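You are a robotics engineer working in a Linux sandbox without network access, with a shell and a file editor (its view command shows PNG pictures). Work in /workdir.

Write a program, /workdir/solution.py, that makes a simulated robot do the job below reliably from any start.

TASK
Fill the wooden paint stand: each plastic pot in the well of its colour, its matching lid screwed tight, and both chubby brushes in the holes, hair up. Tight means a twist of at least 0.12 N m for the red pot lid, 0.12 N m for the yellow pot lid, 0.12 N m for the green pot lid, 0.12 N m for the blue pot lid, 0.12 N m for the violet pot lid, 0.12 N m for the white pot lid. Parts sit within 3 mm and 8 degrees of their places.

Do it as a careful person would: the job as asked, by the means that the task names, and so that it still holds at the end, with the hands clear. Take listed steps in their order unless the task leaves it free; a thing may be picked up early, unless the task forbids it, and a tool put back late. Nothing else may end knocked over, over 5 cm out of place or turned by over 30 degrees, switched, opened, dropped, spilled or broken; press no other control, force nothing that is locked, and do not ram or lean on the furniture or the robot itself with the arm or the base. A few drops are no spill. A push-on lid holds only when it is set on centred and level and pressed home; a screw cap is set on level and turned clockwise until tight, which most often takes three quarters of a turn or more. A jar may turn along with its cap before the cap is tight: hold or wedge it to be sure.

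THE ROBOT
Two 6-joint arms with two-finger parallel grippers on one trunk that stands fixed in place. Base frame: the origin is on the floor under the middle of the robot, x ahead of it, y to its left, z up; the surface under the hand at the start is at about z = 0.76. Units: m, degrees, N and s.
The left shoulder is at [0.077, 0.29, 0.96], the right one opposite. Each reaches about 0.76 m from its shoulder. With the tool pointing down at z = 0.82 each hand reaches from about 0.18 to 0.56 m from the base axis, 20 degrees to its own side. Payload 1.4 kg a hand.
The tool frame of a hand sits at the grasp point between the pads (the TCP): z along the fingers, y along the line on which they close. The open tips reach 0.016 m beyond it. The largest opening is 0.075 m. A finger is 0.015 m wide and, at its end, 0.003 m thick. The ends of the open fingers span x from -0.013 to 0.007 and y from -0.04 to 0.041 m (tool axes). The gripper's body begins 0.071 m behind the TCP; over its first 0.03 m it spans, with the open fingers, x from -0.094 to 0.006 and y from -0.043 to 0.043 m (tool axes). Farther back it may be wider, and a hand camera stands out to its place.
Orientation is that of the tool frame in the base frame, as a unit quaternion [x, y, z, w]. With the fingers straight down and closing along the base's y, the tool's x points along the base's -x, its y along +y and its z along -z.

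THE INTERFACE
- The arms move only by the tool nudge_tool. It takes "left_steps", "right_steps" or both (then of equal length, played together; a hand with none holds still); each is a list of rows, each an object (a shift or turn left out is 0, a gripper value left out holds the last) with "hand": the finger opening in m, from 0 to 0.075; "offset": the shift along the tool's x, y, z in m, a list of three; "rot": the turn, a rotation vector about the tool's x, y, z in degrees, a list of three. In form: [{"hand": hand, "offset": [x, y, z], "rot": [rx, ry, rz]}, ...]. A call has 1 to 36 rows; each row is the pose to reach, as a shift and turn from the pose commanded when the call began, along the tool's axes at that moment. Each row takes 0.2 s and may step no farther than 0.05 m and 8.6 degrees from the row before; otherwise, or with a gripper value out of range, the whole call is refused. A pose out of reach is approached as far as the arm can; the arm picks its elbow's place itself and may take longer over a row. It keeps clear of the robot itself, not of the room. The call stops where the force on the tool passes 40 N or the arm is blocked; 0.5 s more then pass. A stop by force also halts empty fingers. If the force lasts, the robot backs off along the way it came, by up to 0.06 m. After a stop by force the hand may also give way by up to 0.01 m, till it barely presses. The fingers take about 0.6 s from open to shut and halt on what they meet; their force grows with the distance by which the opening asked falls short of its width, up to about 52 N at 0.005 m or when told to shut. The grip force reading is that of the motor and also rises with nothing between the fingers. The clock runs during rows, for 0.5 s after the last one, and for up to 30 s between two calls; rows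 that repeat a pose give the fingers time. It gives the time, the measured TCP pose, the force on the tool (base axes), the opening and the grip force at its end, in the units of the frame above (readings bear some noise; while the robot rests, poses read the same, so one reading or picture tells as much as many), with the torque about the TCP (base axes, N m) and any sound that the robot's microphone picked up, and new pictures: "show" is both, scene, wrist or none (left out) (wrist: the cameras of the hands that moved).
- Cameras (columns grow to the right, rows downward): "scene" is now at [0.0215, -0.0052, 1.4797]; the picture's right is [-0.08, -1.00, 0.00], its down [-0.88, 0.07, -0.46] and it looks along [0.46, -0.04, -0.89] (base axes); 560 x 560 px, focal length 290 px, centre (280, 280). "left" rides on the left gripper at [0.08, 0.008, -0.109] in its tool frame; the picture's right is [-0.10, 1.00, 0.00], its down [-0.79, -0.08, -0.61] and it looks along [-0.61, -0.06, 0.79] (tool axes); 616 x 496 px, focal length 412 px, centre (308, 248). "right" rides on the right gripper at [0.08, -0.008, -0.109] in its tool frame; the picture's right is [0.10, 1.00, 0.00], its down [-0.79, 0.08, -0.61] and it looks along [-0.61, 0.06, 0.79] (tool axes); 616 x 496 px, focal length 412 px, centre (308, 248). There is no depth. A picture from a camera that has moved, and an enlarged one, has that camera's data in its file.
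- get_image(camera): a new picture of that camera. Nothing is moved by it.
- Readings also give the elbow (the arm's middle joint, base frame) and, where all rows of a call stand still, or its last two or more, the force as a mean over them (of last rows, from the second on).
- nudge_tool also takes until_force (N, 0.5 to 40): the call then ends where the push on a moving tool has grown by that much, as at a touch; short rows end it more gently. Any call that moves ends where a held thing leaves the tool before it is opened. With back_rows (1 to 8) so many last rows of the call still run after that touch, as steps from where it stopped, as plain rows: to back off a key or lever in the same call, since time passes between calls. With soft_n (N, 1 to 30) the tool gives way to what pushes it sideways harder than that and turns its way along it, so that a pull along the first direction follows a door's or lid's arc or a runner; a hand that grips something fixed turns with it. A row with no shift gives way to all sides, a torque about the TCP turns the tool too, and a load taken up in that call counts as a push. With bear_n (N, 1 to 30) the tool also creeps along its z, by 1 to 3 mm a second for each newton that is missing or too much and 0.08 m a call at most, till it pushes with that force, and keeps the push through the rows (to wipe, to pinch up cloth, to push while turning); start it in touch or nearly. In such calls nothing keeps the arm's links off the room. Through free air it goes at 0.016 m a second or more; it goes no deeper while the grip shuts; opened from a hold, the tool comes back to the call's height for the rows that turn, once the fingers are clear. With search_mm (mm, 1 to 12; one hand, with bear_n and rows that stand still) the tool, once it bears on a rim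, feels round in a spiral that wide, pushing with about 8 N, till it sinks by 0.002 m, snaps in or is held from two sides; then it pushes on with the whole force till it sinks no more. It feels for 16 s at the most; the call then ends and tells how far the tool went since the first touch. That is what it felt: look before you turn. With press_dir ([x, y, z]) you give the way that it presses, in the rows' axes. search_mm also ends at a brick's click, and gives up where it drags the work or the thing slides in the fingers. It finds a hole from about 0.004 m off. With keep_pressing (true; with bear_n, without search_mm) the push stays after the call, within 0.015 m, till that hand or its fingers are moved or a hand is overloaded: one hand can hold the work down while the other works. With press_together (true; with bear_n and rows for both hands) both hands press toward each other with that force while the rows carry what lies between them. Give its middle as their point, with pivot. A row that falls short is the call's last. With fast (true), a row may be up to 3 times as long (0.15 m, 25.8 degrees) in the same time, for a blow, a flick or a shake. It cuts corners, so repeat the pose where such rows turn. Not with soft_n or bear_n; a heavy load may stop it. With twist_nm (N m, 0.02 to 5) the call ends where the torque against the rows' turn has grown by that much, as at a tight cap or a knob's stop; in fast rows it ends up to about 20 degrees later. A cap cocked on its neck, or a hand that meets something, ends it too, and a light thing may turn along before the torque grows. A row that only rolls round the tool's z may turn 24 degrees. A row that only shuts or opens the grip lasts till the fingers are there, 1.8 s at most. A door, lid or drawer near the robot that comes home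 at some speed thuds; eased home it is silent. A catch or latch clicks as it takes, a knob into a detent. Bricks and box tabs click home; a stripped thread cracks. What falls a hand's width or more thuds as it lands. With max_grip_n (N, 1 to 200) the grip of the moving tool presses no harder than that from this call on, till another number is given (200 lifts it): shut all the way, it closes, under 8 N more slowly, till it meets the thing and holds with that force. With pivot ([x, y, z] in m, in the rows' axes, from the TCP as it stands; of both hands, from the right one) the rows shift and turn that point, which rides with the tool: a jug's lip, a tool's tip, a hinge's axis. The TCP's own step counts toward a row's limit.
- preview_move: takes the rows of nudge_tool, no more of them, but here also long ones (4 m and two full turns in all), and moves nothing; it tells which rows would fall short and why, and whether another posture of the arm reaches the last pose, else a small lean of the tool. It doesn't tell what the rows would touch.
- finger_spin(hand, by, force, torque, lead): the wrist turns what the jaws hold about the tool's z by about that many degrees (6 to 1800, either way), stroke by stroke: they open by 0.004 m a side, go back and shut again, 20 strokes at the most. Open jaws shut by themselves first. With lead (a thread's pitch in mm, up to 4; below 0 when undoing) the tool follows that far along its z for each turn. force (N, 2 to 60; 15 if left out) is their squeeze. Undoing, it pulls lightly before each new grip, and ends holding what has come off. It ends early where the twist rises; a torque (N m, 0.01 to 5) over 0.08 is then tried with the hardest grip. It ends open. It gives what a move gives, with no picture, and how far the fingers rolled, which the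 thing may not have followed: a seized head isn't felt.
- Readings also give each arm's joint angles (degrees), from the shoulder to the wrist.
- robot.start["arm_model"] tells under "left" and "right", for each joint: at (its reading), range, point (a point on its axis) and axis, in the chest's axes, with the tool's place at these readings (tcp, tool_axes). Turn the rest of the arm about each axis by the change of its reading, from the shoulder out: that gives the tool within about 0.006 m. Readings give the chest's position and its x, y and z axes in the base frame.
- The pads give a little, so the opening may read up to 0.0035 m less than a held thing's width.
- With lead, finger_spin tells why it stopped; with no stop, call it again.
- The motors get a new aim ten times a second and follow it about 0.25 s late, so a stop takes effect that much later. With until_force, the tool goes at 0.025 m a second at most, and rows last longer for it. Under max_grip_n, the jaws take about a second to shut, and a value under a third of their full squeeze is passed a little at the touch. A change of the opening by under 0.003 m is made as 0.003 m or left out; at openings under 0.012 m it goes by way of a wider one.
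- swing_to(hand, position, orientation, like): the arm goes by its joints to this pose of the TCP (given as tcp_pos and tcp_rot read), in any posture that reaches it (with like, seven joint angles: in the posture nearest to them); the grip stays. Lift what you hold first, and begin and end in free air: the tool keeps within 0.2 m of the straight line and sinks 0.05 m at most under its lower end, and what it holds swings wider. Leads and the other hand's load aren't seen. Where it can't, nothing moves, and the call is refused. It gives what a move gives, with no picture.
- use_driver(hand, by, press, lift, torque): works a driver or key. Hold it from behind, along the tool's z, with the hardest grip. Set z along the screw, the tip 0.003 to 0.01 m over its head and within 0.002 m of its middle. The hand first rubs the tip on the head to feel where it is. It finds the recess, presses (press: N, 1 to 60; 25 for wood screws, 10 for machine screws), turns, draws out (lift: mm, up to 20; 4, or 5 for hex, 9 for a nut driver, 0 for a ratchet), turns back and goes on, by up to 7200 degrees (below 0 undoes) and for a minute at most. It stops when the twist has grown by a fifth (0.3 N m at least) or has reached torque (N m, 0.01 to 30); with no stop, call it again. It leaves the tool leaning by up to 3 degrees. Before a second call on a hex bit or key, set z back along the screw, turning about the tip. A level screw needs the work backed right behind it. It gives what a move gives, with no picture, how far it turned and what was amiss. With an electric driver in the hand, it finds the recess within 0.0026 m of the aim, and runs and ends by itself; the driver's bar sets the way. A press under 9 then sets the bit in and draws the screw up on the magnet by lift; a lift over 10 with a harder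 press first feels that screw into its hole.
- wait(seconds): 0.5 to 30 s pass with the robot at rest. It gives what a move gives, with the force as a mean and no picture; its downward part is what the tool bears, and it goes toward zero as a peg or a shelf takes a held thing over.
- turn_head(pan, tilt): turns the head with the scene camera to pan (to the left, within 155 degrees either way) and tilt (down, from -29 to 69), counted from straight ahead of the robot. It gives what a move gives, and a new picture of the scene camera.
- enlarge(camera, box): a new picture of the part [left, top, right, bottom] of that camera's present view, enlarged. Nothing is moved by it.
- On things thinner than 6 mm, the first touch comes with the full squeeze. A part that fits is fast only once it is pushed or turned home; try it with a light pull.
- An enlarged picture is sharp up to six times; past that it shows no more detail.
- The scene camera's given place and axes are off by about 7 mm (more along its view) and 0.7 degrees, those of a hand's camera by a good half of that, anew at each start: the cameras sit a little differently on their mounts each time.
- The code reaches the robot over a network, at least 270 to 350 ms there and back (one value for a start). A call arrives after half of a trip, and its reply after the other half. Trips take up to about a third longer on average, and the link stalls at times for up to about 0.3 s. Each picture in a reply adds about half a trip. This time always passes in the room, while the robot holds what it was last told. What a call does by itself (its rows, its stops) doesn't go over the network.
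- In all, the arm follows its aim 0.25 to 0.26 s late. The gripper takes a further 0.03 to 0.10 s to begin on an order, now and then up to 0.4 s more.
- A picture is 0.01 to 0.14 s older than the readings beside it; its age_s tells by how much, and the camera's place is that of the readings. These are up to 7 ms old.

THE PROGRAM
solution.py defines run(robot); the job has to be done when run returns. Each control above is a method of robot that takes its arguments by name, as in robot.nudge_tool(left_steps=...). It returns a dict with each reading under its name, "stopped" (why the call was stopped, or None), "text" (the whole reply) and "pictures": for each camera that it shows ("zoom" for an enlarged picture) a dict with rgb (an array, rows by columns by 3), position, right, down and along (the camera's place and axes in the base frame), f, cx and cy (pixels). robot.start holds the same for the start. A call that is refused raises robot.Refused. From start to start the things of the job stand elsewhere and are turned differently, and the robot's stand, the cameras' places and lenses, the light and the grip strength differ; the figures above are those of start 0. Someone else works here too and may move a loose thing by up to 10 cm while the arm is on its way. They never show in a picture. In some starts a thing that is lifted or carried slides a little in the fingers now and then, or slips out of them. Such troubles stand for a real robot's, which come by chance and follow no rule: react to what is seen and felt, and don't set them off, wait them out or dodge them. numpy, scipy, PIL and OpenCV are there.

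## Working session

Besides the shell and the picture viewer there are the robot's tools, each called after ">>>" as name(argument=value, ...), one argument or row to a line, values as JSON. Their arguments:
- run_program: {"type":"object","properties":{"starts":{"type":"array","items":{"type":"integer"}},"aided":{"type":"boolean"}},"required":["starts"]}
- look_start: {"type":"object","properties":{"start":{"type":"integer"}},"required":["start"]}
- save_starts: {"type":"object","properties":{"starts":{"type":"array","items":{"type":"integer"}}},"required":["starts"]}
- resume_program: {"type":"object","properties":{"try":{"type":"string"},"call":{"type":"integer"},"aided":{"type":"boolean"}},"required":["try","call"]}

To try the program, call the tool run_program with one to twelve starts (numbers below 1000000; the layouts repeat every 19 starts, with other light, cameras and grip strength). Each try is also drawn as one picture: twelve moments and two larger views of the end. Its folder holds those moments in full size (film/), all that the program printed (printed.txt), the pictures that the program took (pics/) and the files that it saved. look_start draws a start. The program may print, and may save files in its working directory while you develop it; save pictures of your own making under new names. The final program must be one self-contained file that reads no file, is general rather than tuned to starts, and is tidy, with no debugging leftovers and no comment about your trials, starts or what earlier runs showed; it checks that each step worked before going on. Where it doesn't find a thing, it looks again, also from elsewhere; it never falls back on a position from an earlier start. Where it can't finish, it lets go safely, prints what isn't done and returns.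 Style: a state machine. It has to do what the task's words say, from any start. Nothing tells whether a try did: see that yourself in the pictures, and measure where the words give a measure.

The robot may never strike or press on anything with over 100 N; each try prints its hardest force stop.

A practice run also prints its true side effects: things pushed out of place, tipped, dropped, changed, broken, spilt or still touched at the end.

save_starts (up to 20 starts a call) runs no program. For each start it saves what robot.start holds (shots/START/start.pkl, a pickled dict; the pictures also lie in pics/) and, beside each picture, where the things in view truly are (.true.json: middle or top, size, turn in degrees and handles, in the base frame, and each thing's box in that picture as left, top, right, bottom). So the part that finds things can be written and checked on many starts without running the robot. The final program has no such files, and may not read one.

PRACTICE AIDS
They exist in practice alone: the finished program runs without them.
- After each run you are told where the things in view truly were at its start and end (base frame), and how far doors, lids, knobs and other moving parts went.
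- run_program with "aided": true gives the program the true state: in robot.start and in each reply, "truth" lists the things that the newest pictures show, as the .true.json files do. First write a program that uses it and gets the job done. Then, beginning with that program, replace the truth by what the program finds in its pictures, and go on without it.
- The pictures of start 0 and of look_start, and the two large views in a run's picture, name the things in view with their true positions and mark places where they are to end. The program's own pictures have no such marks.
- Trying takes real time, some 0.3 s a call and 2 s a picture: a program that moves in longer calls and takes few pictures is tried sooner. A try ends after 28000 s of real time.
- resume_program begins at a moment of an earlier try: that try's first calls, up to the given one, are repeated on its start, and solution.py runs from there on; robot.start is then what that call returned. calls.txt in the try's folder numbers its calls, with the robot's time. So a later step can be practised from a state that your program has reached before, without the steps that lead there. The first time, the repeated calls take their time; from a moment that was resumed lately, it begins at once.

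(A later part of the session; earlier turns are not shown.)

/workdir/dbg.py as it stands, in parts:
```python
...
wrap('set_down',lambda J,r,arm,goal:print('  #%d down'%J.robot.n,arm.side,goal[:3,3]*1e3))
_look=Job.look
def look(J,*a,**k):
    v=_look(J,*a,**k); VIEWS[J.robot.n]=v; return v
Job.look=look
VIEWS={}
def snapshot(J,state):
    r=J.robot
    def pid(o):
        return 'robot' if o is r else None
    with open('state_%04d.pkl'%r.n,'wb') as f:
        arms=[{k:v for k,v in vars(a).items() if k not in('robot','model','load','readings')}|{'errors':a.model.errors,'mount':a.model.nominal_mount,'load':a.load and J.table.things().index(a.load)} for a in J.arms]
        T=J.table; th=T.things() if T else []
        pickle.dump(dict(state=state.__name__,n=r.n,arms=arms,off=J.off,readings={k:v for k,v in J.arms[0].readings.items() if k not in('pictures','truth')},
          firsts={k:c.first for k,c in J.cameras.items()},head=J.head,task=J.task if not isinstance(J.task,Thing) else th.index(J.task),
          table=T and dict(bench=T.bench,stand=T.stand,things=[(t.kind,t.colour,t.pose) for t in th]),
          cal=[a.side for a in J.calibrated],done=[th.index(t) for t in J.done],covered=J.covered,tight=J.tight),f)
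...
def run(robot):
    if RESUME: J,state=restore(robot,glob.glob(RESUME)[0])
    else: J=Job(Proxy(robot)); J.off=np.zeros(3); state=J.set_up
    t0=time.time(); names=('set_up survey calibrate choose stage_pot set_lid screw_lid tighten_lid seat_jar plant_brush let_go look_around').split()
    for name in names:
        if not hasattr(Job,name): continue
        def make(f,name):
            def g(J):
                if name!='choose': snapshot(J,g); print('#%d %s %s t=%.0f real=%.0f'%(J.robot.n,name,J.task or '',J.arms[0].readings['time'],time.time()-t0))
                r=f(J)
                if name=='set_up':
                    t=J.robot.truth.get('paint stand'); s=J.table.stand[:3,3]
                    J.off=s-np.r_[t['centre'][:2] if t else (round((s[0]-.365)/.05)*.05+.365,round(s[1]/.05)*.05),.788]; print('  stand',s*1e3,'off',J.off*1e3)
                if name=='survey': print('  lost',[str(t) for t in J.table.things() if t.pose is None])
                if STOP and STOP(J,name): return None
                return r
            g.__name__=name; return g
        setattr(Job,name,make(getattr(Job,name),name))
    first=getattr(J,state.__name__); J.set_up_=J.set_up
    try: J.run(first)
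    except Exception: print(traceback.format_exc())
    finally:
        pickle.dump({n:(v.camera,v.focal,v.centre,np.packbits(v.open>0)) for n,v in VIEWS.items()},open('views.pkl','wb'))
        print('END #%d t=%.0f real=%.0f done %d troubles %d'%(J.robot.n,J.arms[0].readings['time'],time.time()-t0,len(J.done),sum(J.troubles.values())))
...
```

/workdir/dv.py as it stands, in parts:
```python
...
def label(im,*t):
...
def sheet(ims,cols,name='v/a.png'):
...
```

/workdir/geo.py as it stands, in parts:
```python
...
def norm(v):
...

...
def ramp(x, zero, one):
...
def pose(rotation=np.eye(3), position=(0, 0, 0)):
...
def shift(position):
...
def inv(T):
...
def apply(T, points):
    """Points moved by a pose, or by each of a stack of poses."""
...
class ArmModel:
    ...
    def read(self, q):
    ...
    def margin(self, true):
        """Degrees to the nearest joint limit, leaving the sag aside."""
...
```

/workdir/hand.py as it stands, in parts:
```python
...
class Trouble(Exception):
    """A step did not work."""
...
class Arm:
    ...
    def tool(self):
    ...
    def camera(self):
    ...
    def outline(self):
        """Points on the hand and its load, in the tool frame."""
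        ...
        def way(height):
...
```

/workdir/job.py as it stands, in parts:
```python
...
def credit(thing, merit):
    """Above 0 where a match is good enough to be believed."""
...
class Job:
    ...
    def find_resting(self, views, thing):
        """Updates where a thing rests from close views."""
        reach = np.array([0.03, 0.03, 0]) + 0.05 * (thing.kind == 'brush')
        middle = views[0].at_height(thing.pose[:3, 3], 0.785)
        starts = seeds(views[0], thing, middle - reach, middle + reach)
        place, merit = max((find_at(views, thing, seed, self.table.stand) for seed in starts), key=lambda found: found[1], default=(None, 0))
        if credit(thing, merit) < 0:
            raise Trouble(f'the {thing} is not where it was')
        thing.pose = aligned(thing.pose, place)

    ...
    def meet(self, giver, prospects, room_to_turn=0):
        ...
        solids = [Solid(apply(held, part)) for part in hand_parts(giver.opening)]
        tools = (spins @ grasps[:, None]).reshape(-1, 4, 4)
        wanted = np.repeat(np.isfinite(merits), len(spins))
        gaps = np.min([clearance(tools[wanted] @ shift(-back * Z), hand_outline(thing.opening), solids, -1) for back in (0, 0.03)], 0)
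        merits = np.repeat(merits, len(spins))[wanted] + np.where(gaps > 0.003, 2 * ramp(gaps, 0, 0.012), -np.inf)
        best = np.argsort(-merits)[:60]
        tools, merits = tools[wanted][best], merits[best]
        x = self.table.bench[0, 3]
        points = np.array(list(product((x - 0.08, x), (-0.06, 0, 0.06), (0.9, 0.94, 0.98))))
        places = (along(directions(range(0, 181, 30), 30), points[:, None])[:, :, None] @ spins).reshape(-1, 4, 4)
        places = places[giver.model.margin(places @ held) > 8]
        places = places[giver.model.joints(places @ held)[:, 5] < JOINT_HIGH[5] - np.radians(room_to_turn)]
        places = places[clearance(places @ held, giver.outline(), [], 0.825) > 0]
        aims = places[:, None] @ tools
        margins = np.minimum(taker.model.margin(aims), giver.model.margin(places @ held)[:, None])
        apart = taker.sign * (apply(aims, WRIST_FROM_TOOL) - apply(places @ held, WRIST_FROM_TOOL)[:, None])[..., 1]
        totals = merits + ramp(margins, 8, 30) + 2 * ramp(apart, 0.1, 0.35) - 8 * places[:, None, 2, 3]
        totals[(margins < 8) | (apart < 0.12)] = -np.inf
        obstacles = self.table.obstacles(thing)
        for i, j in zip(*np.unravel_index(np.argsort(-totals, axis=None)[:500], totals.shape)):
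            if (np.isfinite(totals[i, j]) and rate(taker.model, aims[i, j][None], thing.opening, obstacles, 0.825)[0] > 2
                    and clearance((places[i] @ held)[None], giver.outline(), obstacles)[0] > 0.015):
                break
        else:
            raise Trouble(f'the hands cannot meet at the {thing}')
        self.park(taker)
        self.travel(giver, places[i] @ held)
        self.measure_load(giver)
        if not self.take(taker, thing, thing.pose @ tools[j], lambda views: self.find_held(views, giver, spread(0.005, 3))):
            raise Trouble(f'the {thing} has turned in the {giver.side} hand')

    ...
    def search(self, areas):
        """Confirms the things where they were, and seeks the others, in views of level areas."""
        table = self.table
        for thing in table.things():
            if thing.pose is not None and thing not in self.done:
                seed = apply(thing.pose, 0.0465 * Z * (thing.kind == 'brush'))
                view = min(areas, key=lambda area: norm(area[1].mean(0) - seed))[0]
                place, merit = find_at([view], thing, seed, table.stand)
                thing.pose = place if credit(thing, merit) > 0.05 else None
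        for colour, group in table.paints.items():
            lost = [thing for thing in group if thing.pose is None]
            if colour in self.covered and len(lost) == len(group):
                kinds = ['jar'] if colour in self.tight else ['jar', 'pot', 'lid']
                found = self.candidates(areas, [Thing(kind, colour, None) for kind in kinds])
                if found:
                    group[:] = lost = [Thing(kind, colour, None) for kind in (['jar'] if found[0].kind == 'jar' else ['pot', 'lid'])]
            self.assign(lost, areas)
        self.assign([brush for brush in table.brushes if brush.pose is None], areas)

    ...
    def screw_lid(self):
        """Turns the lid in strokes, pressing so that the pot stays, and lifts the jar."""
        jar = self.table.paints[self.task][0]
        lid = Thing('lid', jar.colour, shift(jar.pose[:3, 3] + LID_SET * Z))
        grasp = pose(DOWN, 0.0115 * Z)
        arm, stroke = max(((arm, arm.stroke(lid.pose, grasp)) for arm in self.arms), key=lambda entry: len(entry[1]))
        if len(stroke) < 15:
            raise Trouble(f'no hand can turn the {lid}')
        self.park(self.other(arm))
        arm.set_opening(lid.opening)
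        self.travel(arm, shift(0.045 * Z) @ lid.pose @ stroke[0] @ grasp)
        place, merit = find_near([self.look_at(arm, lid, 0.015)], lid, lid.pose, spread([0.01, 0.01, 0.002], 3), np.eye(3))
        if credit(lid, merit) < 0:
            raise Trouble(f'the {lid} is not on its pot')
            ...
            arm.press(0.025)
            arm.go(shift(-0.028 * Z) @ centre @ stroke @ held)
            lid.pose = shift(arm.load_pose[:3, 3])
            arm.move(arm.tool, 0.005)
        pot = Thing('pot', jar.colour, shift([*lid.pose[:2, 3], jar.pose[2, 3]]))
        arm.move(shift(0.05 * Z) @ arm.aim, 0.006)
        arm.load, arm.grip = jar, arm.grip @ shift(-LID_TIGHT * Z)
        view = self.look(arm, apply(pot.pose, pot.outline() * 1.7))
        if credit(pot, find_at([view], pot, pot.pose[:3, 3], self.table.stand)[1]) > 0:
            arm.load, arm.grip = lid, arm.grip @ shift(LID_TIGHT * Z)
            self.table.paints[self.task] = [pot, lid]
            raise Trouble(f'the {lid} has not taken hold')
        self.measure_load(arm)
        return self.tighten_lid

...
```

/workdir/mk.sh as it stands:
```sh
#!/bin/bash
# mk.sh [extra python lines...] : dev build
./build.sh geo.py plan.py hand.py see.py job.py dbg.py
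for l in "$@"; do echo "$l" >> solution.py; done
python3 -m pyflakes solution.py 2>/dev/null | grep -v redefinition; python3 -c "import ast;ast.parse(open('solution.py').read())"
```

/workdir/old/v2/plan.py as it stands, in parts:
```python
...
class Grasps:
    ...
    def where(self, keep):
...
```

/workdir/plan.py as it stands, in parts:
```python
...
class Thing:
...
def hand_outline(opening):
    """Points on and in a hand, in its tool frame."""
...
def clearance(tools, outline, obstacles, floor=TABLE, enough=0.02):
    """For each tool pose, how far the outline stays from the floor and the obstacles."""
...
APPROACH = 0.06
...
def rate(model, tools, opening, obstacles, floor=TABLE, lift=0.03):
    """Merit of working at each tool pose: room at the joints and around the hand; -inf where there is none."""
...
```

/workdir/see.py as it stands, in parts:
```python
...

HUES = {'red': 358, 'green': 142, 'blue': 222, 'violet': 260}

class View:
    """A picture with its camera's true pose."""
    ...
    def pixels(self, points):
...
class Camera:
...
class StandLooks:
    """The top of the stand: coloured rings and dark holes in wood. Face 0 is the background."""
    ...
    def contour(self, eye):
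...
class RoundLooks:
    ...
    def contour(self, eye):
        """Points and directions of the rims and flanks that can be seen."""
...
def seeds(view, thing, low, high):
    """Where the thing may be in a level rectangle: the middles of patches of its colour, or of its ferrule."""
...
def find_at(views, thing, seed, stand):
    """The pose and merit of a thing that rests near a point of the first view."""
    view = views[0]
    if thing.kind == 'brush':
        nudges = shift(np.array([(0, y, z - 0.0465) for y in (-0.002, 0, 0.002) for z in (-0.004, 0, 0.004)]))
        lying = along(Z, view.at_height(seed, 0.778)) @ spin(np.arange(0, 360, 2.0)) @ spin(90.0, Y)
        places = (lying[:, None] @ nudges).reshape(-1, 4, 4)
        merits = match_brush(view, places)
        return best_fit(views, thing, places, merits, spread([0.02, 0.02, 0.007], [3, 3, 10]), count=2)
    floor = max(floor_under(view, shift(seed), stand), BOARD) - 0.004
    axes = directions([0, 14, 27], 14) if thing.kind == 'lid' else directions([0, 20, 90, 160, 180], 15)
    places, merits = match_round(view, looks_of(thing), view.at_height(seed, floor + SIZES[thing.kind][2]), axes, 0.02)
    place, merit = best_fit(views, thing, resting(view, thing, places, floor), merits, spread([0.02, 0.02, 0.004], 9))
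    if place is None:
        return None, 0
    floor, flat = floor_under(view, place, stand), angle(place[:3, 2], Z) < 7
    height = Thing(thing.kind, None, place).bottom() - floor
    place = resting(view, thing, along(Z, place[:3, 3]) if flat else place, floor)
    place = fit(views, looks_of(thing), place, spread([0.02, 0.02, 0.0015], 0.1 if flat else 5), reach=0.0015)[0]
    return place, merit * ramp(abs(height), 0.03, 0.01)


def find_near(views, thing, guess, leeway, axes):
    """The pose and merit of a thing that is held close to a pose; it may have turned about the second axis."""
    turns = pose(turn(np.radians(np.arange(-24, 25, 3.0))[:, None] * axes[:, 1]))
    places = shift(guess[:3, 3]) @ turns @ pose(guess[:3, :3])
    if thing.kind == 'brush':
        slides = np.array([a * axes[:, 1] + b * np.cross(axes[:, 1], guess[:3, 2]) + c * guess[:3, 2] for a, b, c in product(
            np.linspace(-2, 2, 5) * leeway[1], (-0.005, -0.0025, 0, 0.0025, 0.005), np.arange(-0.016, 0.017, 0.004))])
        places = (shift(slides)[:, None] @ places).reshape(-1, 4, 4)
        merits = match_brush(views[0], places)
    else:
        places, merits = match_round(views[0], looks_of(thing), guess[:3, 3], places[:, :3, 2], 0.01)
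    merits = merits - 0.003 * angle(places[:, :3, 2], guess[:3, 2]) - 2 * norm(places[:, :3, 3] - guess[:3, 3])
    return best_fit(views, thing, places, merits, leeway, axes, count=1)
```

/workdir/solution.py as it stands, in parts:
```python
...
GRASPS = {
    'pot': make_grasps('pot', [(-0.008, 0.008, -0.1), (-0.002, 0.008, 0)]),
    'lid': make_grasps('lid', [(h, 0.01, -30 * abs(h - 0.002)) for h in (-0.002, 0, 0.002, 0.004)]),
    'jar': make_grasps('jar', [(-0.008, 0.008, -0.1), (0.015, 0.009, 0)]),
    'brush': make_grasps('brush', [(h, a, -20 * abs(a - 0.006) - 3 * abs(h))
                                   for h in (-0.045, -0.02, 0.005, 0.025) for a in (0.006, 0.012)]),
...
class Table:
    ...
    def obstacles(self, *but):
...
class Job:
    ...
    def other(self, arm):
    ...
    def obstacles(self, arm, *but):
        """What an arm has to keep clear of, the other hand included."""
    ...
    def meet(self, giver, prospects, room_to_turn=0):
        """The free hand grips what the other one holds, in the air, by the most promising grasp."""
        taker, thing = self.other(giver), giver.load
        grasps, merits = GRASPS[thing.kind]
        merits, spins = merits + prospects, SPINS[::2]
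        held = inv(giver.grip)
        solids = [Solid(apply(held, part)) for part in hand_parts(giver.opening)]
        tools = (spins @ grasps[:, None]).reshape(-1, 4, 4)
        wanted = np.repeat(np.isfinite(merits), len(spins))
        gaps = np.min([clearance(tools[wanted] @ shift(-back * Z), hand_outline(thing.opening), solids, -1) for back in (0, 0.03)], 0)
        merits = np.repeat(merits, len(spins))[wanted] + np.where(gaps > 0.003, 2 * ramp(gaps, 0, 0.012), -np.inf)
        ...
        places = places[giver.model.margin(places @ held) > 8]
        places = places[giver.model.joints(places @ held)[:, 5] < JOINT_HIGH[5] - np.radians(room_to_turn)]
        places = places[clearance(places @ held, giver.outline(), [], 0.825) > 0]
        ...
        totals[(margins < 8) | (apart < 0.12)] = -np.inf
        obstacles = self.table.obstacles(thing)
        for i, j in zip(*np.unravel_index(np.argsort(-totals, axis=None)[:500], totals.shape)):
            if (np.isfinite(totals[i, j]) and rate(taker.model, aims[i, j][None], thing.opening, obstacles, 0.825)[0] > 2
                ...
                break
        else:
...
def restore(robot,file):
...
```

>>> run_program(
  starts=[2],
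  aided=true,
)

```text
start 2: the program ran to its end; ended at 236 s after 98 calls; force stops 0; side effects: none; picture: runs/018_start2/film.png
truly, at the start (base frame, m): red paint pot middle [0.461, 0.356, 0.787], turned 59.0 degrees; yellow paint pot middle [0.359, 0.438, 0.787], turned 10.0 degrees; green paint pot middle [0.318, 0.256, 0.787], turned -175.0 degrees; blue paint pot middle [0.476, 0.289, 0.787], turned 36.0 degrees; violet paint pot middle [0.345, 0.381, 0.787], turned -25.0 degrees; white paint pot middle [0.473, 0.43, 0.787], turned -160.0 degrees; chubby paintbrush middle [0.397, 0.192, 0.784], turned -94.0 degrees; chubby paintbrush middle [0.407, -0.176, 0.784], turned -93.0 degrees; red pot lid middle [0.318, -0.223, 0.774], turned 175.0 degrees; yellow pot lid middle [0.475, -0.428, 0.772], turned 179.0 degrees; green pot lid middle [0.405, -0.241, 0.774], turned -7.0 degrees; blue pot lid middle [0.432, -0.318, 0.774], turned 113.0 degrees; violet pot lid middle [0.464, -0.257, 0.774], turned 92.0 degrees; white pot lid middle [0.34, -0.403, 0.774], turned 37.0 degrees; paint stand middle [0.415, 0.0, 0.774], turned -90.0 degrees; paint pot board middle [0.405, 0.305, 0.771], turned -94.0 degrees
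truly, at the end (base frame, m): red paint pot middle [0.461, 0.356, 0.787], turned 59.0 degrees; yellow paint pot middle [0.359, 0.438, 0.787], turned 10.0 degrees; green paint pot middle [0.282, -0.039, 0.779], turned 155.0 degrees; blue paint pot middle [0.476, 0.289, 0.787], turned 36.0 degrees; violet paint pot middle [0.345, 0.381, 0.787], turned -25.0 degrees; white paint pot middle [0.473, 0.43, 0.787], turned -160.0 degrees; chubby paintbrush middle [0.397, 0.192, 0.784], turned -94.0 degrees; chubby paintbrush middle [0.407, -0.176, 0.784], turned -93.0 degrees; red pot lid middle [0.318, -0.223, 0.774], turned 175.0 degrees; green pot lid middle [0.405, -0.241, 0.774], turned -7.0 degrees; blue pot lid middle [0.432, -0.318, 0.774], turned 113.0 degrees; violet pot lid middle [0.464, -0.257, 0.774], turned 92.0 degrees; white pot lid middle [0.34, -0.403, 0.774], turned 37.0 degrees; lid board middle [0.402, -0.287, 0.771], turned -93.0 degrees; paint stand middle [0.415, 0.0, 0.774], turned -90.0 degrees; wide flat paintbrush middle [0.563, -0.119, 0.794], turned 64.0 degrees
#0 set_up  t=0 real=0
  stand [419.    4.5 788. ] off [4.  4.5 0. ]
#6 survey  t=15 real=6
  lost []
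#9 calibrate  t=15 real=19
#30 calibrate  t=83 real=39
#51 stage_pot red t=137 real=57
trouble: the red pot is not where it was
#55 let_go red t=146 real=62
#57 survey red t=150 real=63
  lost []
#61 stage_pot green t=156 real=68
  #66 rest green pot 1 [322.  268.8 783.6] err [ 0.   8.4 -3.4] tilt 0/0
  #69 rest green pot 2 [319.5 263.3 787.8] err [-2.5  2.8  0.8] tilt 0/0
  #76 take left green pot grip [-0.7 -0.   5.3] lean 0/0.0 w 34.6
  #79 held left green pot 1 moved [-0.9  0.1  2.3] 1.0 deg err [-2.4  2.3 -1.6] tilt 1/0
  #82 held left green pot 1 moved [-0.3 -0.   0.5] 0.1 deg err [-1.7 -1.8 -2.2] tilt 0/1
  #88 down left [284.2 -36.4 779. ]
#88 set_lid green t=206 real=89
trouble: the green lid is not where it was
#96 let_go green t=233 real=98
END #98 t=236 real=98 done 0 troubles 2
```

```bash
cd /workdir; ls runs/018_start2/pics | grep png | tail -12 | tr '\n' ' '; python3 sheet.py 018 4 0.6 - 055 066 069 079 096
```

```text
056_right.png 060_right.png 064_right.png 072_zoom.png 077_zoom.png 078_zoom.png 079_zoom.png 085_zoom.png 089_zoom.png 100_zoom.png 103_zoom.png 120_zoom.png 
```

View /workdir/v/a.png

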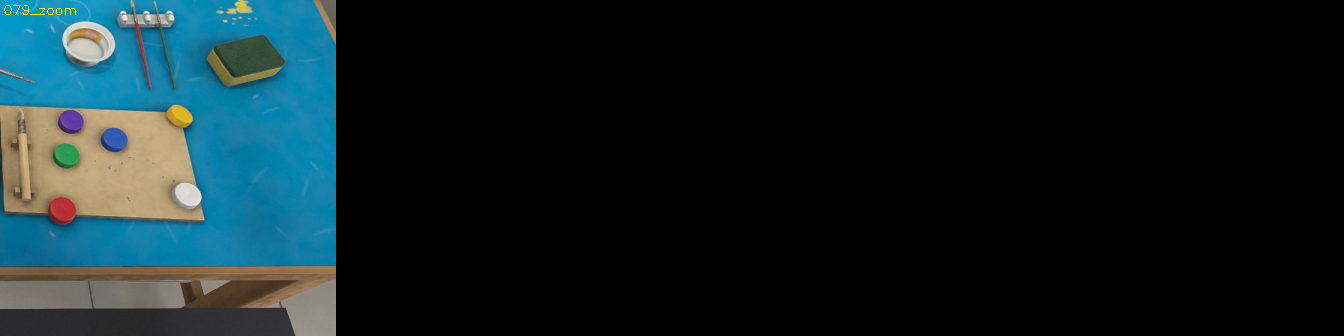

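```bash
cd /workdir; python3 sheet.py 018 3 0.7 - 072 085 089 100 103 120; python3 - <<'E'
d=open('dbg.py').read()
d=d.replace('''_look=Job.look
def look(J,*a,**k):
    v=_look(J,*a,**k); VIEWS[J.robot.n]=v; return v
Job.look=look
''','''_view=Camera.view
def view(c,*a,**k):
    v=_view(c,*a,**k); v.n=c.robot.n
    VIEWS[v.n]=(v.camera.copy(),v.focal,v.centre,cv2.imencode('.png',(v.open*255).astype(np.uint8))[1],cv2.imencode('.jpg',(v.rgb[...,::-1]*255).round().astype(np.uint8),[1,97,cv2.IMWRITE_JPEG_SAMPLING_FACTOR,cv2.IMWRITE_JPEG_SAMPLING_FACTOR_444])[1],[])
    return v
Camera.view=view
_fit=fit
def fit(views,looks,guess,*a,**k):
    r=_fit(views,looks,guess,*a,**k)
    for v in views:
        if hasattr(v,'n'): VIEWS[v.n][5].append((getattr(looks,'of','stand'),r[0],r[1]))
    return r
_looks_of=looks_of
def looks_of(th):
    l=_looks_of(th); l.of=(th.kind,th.colour); return l
''')
d=d.replace("pickle.dump({n:(v.camera,v.focal,v.centre,np.packbits(v.open>0)) for n,v in VIEWS.items()},open('views.pkl','wb'))","pickle.dump(VIEWS,open('views.pkl','wb'))")
open('dbg.py','w').write(d)
E
cat > rv.py <<'E'
# rv.py RUN n n n ... : show logged views with the last fit drawn
from dv import *
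def load(run):
    V={}
    for n,(cam,f,c,op,im,fits) in pickle.load(open(glob.glob(f'runs/{run}*')[0]+'/views.pkl','rb')).items():
        v=View(dict(rgb=cv2.imdecode(im,1)[...,::-1],f=f,cx=c[0]+.5,cy=c[1]+.5),cam); v.open=(cv2.imdecode(op,0)>0).astype(np.float32); v.fits=fits; V[n]=v
    return V
def show(v,fits=None,w=420,text=''):
    im=(v.rgb[...,::-1]*255).astype(np.uint8).copy(); k=w/im.shape[1]; im=cv2.resize(im,None,fx=k,fy=k,interpolation=cv2.INTER_AREA)
    op=cv2.resize(v.open,im.shape[1::-1]); im[(op>0.05)&(op<.95)]=(0,255,0)
    for of,P,s in (v.fits[-1:] if fits is None else fits):
        looks=StandLooks() if of=='stand' else looks_of(Thing(*of,None))
        for p in ((v.pixels(apply(P,looks.contour(apply(inv(P),v.eye))[0]))+.5)*k-.5).round().astype(int):
            if 0<=p[0]<im.shape[1] and 0<=p[1]<im.shape[0]: im[p[1],p[0]]=(255,0,255)
        text+=' %.2f'%s
    out=np.zeros((int(w*496/616)+1,w,3),np.uint8) if v.rgb.shape[0]!=v.rgb.shape[1] else np.zeros((w,w,3),np.uint8); out[:im.shape[0]]=im[:out.shape[0]]
    return label(out,text)
if __name__=='__main__':
    V=load(sys.argv[1]); ns=[]
    for a in sys.argv[2:]:
        lo,hi=map(int,(a+'-'+a).split('-')[:2]); ns+=[n for n in V if lo<=n<=hi]
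    w=420 if len(ns)<=9 else 320
    ims=[show(V[n],w=w,text=str(n)) for n in ns]; h=max(i.shape[0] for i in ims)
    sheet([np.pad(i,((0,h-i.shape[0]),(0,0),(0,0))) for i in ims],min(len(ims),3 if len(ns)<=9 else 4))
E
```

```text
(no output)
```

View /workdir/v/a.png

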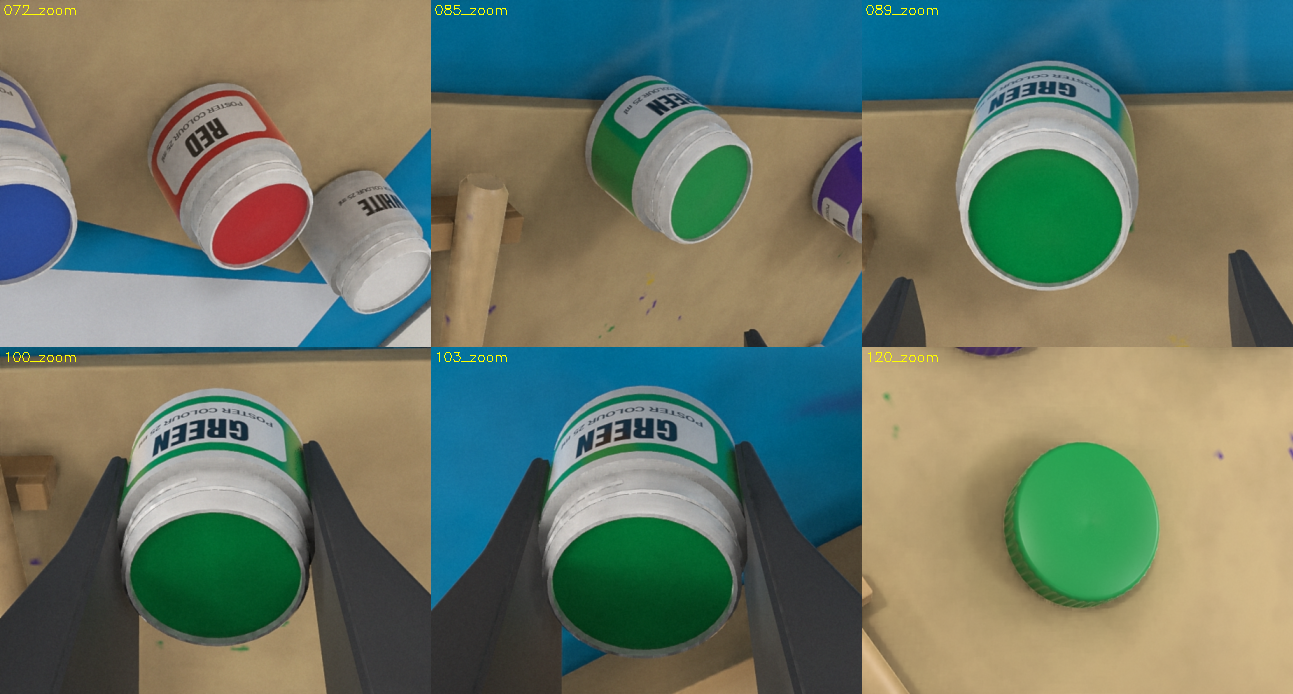

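```bash
cd /workdir; python3 - <<'E'
j=open('job.py').read()
a=j.index("        reach = np.array([0.03, 0.03, 0]) + 0.05"); b=j.index("        if credit(thing, merit) < 0:\n            raise Trouble(f'the {thing} is not where it was')")
j=j[:a]+"        place, merit = find_again(views, thing, self.table.stand)\n"+j[b:]
j=j.replace('''                seed = apply(thing.pose, 0.0465 * Z * (thing.kind == 'brush'))
                view = min(areas, key=lambda area: norm(area[1].mean(0) - seed))[0]
                place, merit = find_at([view], thing, seed, table.stand)
''','''                view = min(areas, key=lambda area: norm(area[1].mean(0) - thing.pose[:3, 3]))[0]
                place, merit = find_again([view], thing, table.stand)
''')
j=j.replace("find_at([view], pot, pot.pose[:3, 3], self.table.stand)","find_again([view], pot, self.table.stand)")
open('job.py','w').write(j)
s=open('see.py').read()
s=s.replace('''def find_near(''','''def find_again(views, thing, stand):
    """The pose and merit of a thing that should rest about where it was."""
    starts = [thing.pose[:3, 3]]
    if thing.kind == 'brush':
        ferrule = apply(thing.pose, FERRULE * Z)
        starts = [ferrule, *seeds(views[0], thing, ferrule - 0.035, ferrule + 0.035)[:3]]
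    return max((find_at(views, thing, seed, stand) for seed in starts), key=lambda found: found[1])


def find_near(''')
s=s.replace("z - 0.0465","z - FERRULE").replace("HUES = {","FERRULE = 0.0465\nHUES = {")
open('see.py','w').write(s)
E
./mk.sh "STOP=lambda J,n:n=='seat_jar' or sum(J.troubles.values())>1"
```

```text
(no output)
```

>>> run_program(
  starts=[2],
  aided=true,
)

```text
start 2: the program ran to its end; ended at 629 s after 287 calls; force stops 0; side effects: none; picture: runs/019_start2/film.png
truly, at the start (base frame, m): red paint pot middle [0.461, 0.356, 0.787], turned 59.0 degrees; yellow paint pot middle [0.359, 0.438, 0.787], turned 10.0 degrees; green paint pot middle [0.318, 0.256, 0.787], turned -175.0 degrees; blue paint pot middle [0.476, 0.289, 0.787], turned 36.0 degrees; violet paint pot middle [0.345, 0.381, 0.787], turned -25.0 degrees; white paint pot middle [0.473, 0.43, 0.787], turned -160.0 degrees; chubby paintbrush middle [0.397, 0.192, 0.784], turned -94.0 degrees; chubby paintbrush middle [0.407, -0.176, 0.784], turned -93.0 degrees; red pot lid middle [0.318, -0.223, 0.774], turned 175.0 degrees; yellow pot lid middle [0.475, -0.428, 0.772], turned 179.0 degrees; green pot lid middle [0.405, -0.241, 0.774], turned -7.0 degrees; blue pot lid middle [0.432, -0.318, 0.774], turned 113.0 degrees; violet pot lid middle [0.464, -0.257, 0.774], turned 92.0 degrees; white pot lid middle [0.34, -0.403, 0.774], turned 37.0 degrees; paint stand middle [0.415, 0.0, 0.774], turned -90.0 degrees; paint pot board middle [0.405, 0.305, 0.771], turned -94.0 degrees
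truly, at the end (base frame, m): yellow paint pot middle [0.359, 0.438, 0.787], turned 10.0 degrees; green paint pot middle [0.282, -0.05, 0.779], turned 84.0 degrees; white paint pot middle [0.473, 0.43, 0.787], turned -160.0 degrees; chubby paintbrush middle [0.407, -0.177, 0.784], turned -93.0 degrees; red pot lid middle [0.281, 0.05, 0.795], turned -117.0 degrees; yellow pot lid middle [0.475, -0.429, 0.772], turned 179.0 degrees; green pot lid middle [0.282, -0.05, 0.796], turned 58.0 degrees; blue pot lid middle [0.432, -0.318, 0.774], turned 113.0 degrees; violet pot lid middle [0.464, -0.257, 0.774], turned 92.0 degrees; white pot lid middle [0.339, -0.403, 0.774], turned 37.0 degrees; paint stand middle [0.415, 0.0, 0.774], turned -90.0 degrees; lid board middle [0.402, -0.287, 0.771], turned -93.0 degrees; wide flat paintbrush middle [0.563, -0.119, 0.794], turned 64.0 degrees; mixing cup middle [0.582, -0.086, 0.775], turned -91.0 degrees; violet paint jar middle [0.605, -0.017, 0.779], turned -98.0 degrees; grass painting middle [0.611, -0.001, 0.76], its own corners [[0.537, 0.103, 0.76], [0.54, -0.108, 0.76], [0.688, -0.105, 0.76], [0.687, 0.105, 0.76]], 100% lying open
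eft red pot grip [-0.3  0.   5.8] lean 0/-0.0 w 34.6
  #68 held left red pot 1 moved [-0.9 -0.1  1.7] 1.5 deg err [-1.1  2.8  0.3] tilt 2/1
  #71 held left red pot 1 moved [-0.  -0.  -0.2] 0.5 deg err [-2.1 -2.3 -1.9] tilt 1/2
  #77 down left [284.2 -36.4 779. ]
#77 set_lid red t=184 real=90
  #83 rest red lid 1 [ 322.3 -219.5  773. ] err [ 0.3 -0.9 -1. ] tilt 24/0
  #86 rest red lid 2 [ 321.7 -219.1  771.3] err [-0.3 -0.6 -2.7] tilt 0/0
  #94 take right red lid grip [ 0.7 -0.  12.9] lean -0/0.0 w 35.5
  #97 held right red lid 1 moved [-2.3 -0.3  0.2] 1.6 deg err [ 1.6 -3.1 -3.3] tilt 2/1
  #100 held right red lid 1 moved [-0.1  0.   0. ] 0.8 deg err [ 0.6 -1.1 -2.7] tilt 1/2
  #102 rest red pot 1 [284.4 -34.8 779.1] err [-0.5 -0.2  0.1] tilt 0/0
  #110 INSERT right red lid True [-0.3  1.9 -2.2] tilt 0.3 grip [-1.7 -0.2 13.1] lean -3/0.5 w 35.5
#112 screw_lid red t=245 real=123
  #157 held left red jar 1 moved [0.1 0.  0.3] 0.8 deg err [-1.5 -0.8 -1.8] tilt 2/2
#157 tighten_lid red t=358 real=182
trouble: the hands cannot meet at the red jar
#157 let_go red t=358 real=182
#166 survey red t=373 real=190
  lost []
#172 stage_pot green t=389 real=201
  #177 rest green pot 1 [321.7 268.9 783.6] err [-0.2  8.5 -3.4] tilt 0/0
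  #180 rest green pot 2 [319.3 263.1 787.9] err [-2.7  2.7  0.9] tilt 0/0
  #187 take left green pot grip [-0.9 -0.   5.4] lean 0/0.0 w 34.6
  #190 held left green pot 1 moved [-1.   0.1  2.2] 1.1 deg err [-2.5  1.  -0.5] tilt 1/0
  #193 held left green pot 1 moved [-0.3 -0.   0.4] 0.1 deg err [-1.2 -1.6 -2.3] tilt 0/1
  #199 down left [284.3 -46.4 779. ]
#199 set_lid green t=440 real=226
  #205 rest green lid 1 [ 409.8 -237.2  772. ] err [ 0.8 -0.6 -2. ] tilt 0/0
  #208 rest green lid 2 [ 410.4 -237.7  771.6] err [ 1.5 -1.1 -2.4] tilt 0/0
  #215 take right green lid grip [ 0.3 -0.  13. ] lean 0/-0.0 w 35.5
  #218 held right green lid 1 moved [-1.6 -0.2  0.6] 1.8 deg err [ 1.8 -1.1 -3.3] tilt 3/1
  #221 held right green lid 1 moved [-0.  -0.   0.1] 0.5 deg err [ 0.4 -1.2 -3.1] tilt 1/2
  #223 rest green pot 1 [285.2 -45.7 779.1] err [-0.7 -0.1  0.1] tilt 0/0
  #231 INSERT right green lid True [-0.6  1.  -2.6] tilt 0.3 grip [-1.3 -0.2 13.6] lean -2/0.4 w 35.5
#233 screw_lid green t=500 real=258
  #278 held left green jar 1 moved [ 0.8  0.  -0.4] 2.2 deg err [-1.  -1.1 -0.6] tilt 3/2
#278 tighten_lid green t=613 real=315
trouble: the hands cannot meet at the green jar
#278 let_go green t=613 real=316
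END #287 t=629 real=325 done 0 troubles 2
```

```bash
cd /workdir; python3 - <<'E'
from rv import *
V=load('019'); print(sorted(V)[15:])
sheet([show(V[n],w=616,text=str(n)) for n in (71,100,102,157)],2)
E
```

```text
[49, 55, 58, 68, 71, 83, 86, 97, 100, 102, 119, 155, 157, 170, 171, 172, 177, 180, 190, 193, 205, 208, 218, 221, 223, 240, 276, 278]
```

View /workdir/v/a.png

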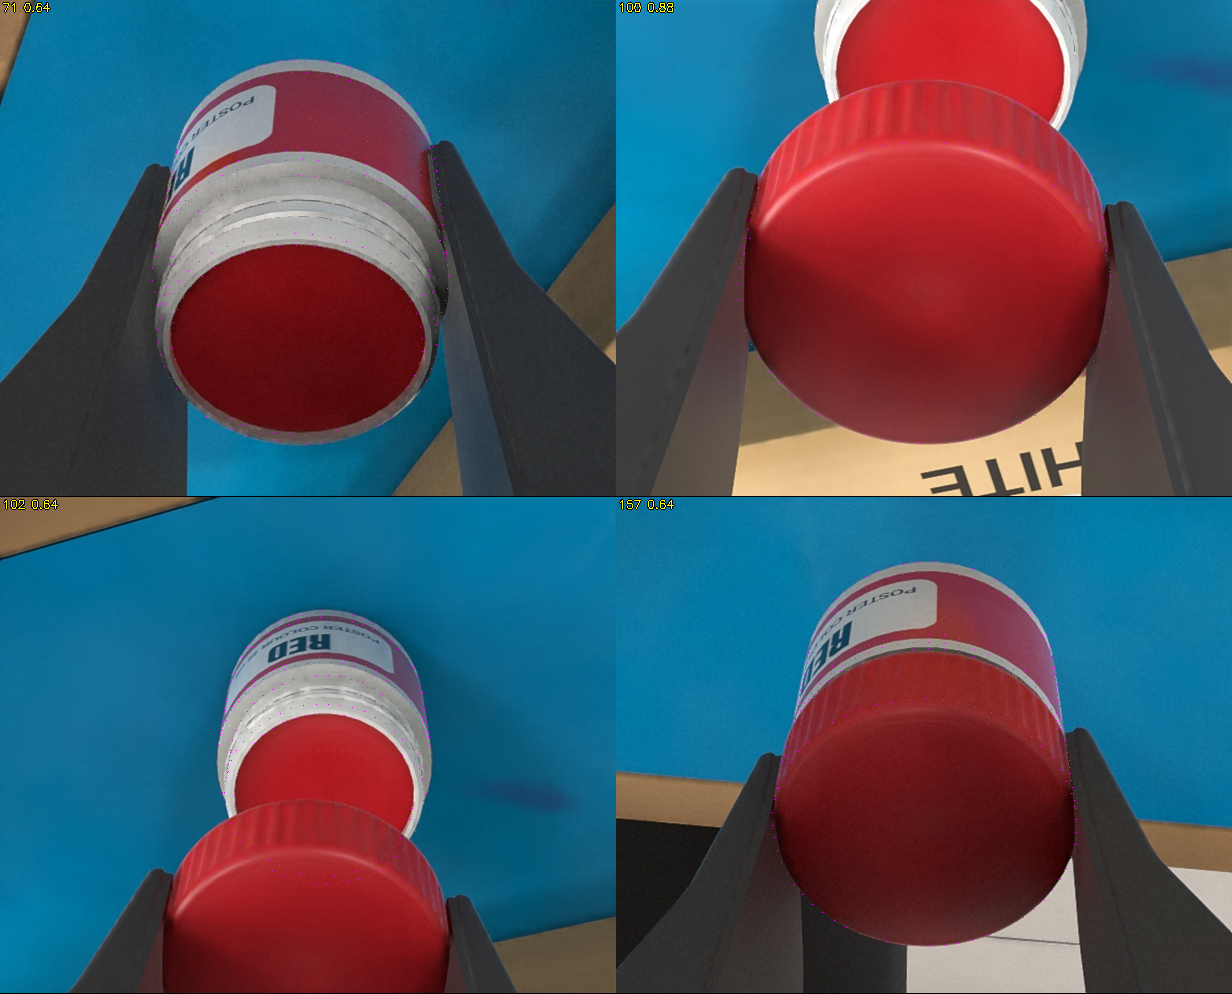

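```bash
cd /workdir; cat > off.py <<'E'
# offline restore of a logged state
import sys,glob,types,re
src=open('solution.py').read(); exec(src)
class Fake:
    Refused=RuntimeError; start={}
def state(run,n):
    return restore(Fake(),glob.glob(f'runs/{run}*/state_%04d.pkl'%n)[0])[0]
E
ls runs/019*/state*; cat > t15.py <<'E'
exec(open('off.py').read())
J=state('019',278); giver=J.arms[0]; self=J
grasps=GRASPS['jar'][0]; prospects=np.where((grasps[:, 2, 2] > 0.999) & (grasps[:, 2, 3] < 0), 0, -np.inf); room_to_turn=150
import inspect,textwrap
body=src[src.index('        taker, thing = self.other(giver), giver.load'):src.index('        obstacles = self.table.obstacles(thing)\n        for i, j')]
for l in textwrap.dedent(body).split('\n'):
    exec(l)
    if l.startswith('places') : print(len(places))
    if l.startswith('gaps'): print(gaps*1e3)
print(np.isfinite(totals).sum(),margins.max(),apart[margins>8].max())
E
python3 t15.py
```

```text
runs/019_start2/state_0000.pkl
runs/019_start2/state_0006.pkl
runs/019_start2/state_0009.pkl
runs/019_start2/state_0030.pkl
runs/019_start2/state_0051.pkl
runs/019_start2/state_0077.pkl
runs/019_start2/state_0112.pkl
runs/019_start2/state_0157.pkl
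runs/019_start2/state_0166.pkl
runs/019_start2/state_0172.pkl
runs/019_start2/state_0199.pkl
runs/019_start2/state_0233.pkl
runs/019_start2/state_0278.pkl
[11.9 11.6 11.6 14.  19.1 19.1 14.  11.9 11.9 11.9 11.6 11.6 14.  19.1 19.1 14.  11.9 11.9]
14904
1609
548
544
83 9.727857687170955 0.5256535308878062
```

```bash
cd /workdir; python3 - <<'E'
j=open('job.py').read()
j=j.replace("product((x - 0.08, x), (-0.06, 0, 0.06), (0.9, 0.94, 0.98))","product((x - 0.13, x - 0.07, x), (-0.03, 0, 0.03), (0.9, 0.94, 0.98))")
j=j.replace("places = places[giver.model.margin(places @ held) > 8]","places = places[giver.model.margin(places @ held) > 3]")
j=j.replace("totals = merits + ramp(margins, 8, 30)","totals = merits + 2 * ramp(margins, 3, 18)").replace("totals[(margins < 8) |","totals[(margins < 3) |")
j=j.replace('''            if (np.isfinite(totals[i, j]) and rate(taker.model, aims[i, j][None], thing.opening, obstacles, 0.825)[0] > 2
                    and clearance((places[i] @ held)[None], giver.outline(), obstacles)[0] > 0.015):
                break
''','''            way = aims[i, j] @ shift([0 * Z, -APPROACH * Z])
            gap = min(clearance(way, hand_outline(thing.opening), obstacles, 0.81).min(),
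                      clearance((places[i] @ held)[None], giver.outline(), obstacles)[0])
            if np.isfinite(totals[i, j]) and gap > 0.015 and taker.model.margin(way[1]) > -5:
                break
''')
j=j.replace("key=lambda entry: len(entry[1]))","key=lambda entry: min(len(entry[1]), 36) - 5 * norm(entry[0].tool[:3, 3] - lid.pose[:3, 3]))")
open('job.py','w').write(j)
E
./mk.sh "RESUME='/workdir/runs/019*/state_0157.pkl'" "STOP=lambda J,n:n=='seat_jar' or sum(J.troubles.values())>0"; sed -i 's/J=state(.019.,278)/J=state("019",157)/; s/^print(np.isf.*/i,j=np.unravel_index(totals.argmax(),totals.shape); print(margins.max(),margins[i,j],places[i],np.degrees(giver.model.joints(places[i]@held)),np.degrees(taker.model.joints(aims[i,j])))/' t15.py; sed -i 's/^import sys,glob/import sys,glob/' off.py; python3 t15.py | tail -6
```

```text
966
955
10.61006360240003 8.573310102859912 [[-0.8 -0.6  0.   0.3]
 [ 0.  -0.   1.  -0. ]
 [-0.6  0.8  0.   0.9]
 [ 0.   0.   0.   1. ]] [-26.   29.6 141.8 -78.1  65.3 -49.3] [ 18.3  16.  155.6 -78.  -72.4   8.7]
```

>>> resume_program(
  try="019_start2",
  call=157,
  aided=true,
)

```text
start 2: the program ran to its end; ended at 620 s after 116 calls; force stops 0; side effects: none; picture: runs/020_start2/film.png
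truly, at the start (base frame, m): red paint pot middle [0.461, 0.356, 0.787], turned 59.0 degrees; yellow paint pot middle [0.359, 0.438, 0.787], turned 10.0 degrees; green paint pot middle [0.318, 0.256, 0.787], turned -175.0 degrees; blue paint pot middle [0.476, 0.289, 0.787], turned 36.0 degrees; violet paint pot middle [0.345, 0.381, 0.787], turned -25.0 degrees; white paint pot middle [0.473, 0.43, 0.787], turned -160.0 degrees; chubby paintbrush middle [0.397, 0.192, 0.784], turned -94.0 degrees; chubby paintbrush middle [0.407, -0.176, 0.784], turned -93.0 degrees; red pot lid middle [0.318, -0.223, 0.774], turned 175.0 degrees; yellow pot lid middle [0.475, -0.428, 0.772], turned 179.0 degrees; green pot lid middle [0.405, -0.241, 0.774], turned -7.0 degrees; blue pot lid middle [0.432, -0.318, 0.774], turned 113.0 degrees; violet pot lid middle [0.464, -0.257, 0.774], turned 92.0 degrees; white pot lid middle [0.34, -0.403, 0.774], turned 37.0 degrees; paint stand middle [0.415, 0.0, 0.774], turned -90.0 degrees; paint pot board middle [0.405, 0.305, 0.771], turned -94.0 degrees
truly, at the end (base frame, m): red paint pot middle [0.28, 0.035, 0.779], turned 84.0 degrees; yellow paint pot middle [0.359, 0.438, 0.787], turned 10.0 degrees; green paint pot middle [0.318, 0.256, 0.787], turned -175.0 degrees; blue paint pot middle [0.476, 0.289, 0.787], turned 36.0 degrees; violet paint pot middle [0.345, 0.381, 0.787], turned -25.0 degrees; white paint pot middle [0.473, 0.43, 0.787], turned -160.0 degrees; chubby paintbrush middle [0.397, 0.192, 0.784], turned -94.0 degrees; chubby paintbrush middle [0.407, -0.177, 0.784], turned -93.0 degrees; red pot lid middle [0.28, 0.035, 0.794], turned 172.0 degrees; yellow pot lid middle [0.475, -0.428, 0.772], turned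 179.0 degrees; green pot lid middle [0.405, -0.241, 0.774], turned -7.0 degrees; blue pot lid middle [0.432, -0.318, 0.774], turned 113.0 degrees; violet pot lid middle [0.464, -0.257, 0.774], turned 92.0 degrees; white pot lid middle [0.339, -0.403, 0.774], turned 37.0 degrees; paint stand middle [0.415, 0.0, 0.774], turned -90.0 degrees; paint pot board middle [0.405, 0.305, 0.771], turned -94.0 degrees
#157 let_go red t=358 real=0
#166 survey red t=373 real=6
  lost []
#172 stage_pot red t=389 real=14
  #177 rest red jar 1 [283.4  59.9 783.3] err [-2.6  5.4  4.3] tilt 25/0
  #180 rest red jar 2 [283.2  55.8 778.8] err [-2.8  1.4 -0.2] tilt 0/0
  #180 take left red jar False
  #184 rest red jar 1 [277.6  55.8 782.9] err [-8.4  1.3  3.9] tilt 26/0
  #187 rest red jar 2 [278.7  53.7 780.3] err [-7.3 -0.7  1.3] tilt 16/0
  #195 take left red jar grip [ 0.4  0.  24.2] lean -0/0.0 w 36.2
  #198 held left red jar 1 moved [-5.2  0.  -0.5] 27.1 deg err [-2.1  0.9  0.9] tilt 12/1
  #201 held left red jar 1 moved [-0.4  0.   0.5] 0.2 deg err [-1.9  0.8 -0.8] tilt 1/12
  #207 down left [284.2 -36.4 779. ]
#207 screw_lid red t=452 real=40
  #250 held left red jar 1 moved [ 0.6 -0.   1.9] 0.3 deg err [-1.6 -1.6 -3. ] tilt 2/1
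#250 tighten_lid red t=554 real=85
  #254 held left red jar 1 moved [-5.9  0.7  0.4] 25.3 deg err [ 5.2 -2.9  2.3] tilt 97/92
trouble: the red jar is not seen in the left hand
#260 let_go red t=584 real=101
END #273 t=619 real=116 done 0 troubles 1
```

```bash
cd /workdir; sed -i "s/open('state_%04d.pkl'%r.n,'wb')/open('state_%04d_%s.pkl'%(r.n,state.__name__),'wb')/" dbg.py; sed -i "s/state_%04d.pkl'%n/state_%04d*.pkl'%n/" off.py; sed -i 's/im\[p\[1\],p\[0\]\]=(255,0,255)/im[p[1]:p[1]+2,p[0]:p[0]+2]=(0,255,255)/' rv.py; python3 rv.py 020 177-201 250-260
```

```text
(no output)
```

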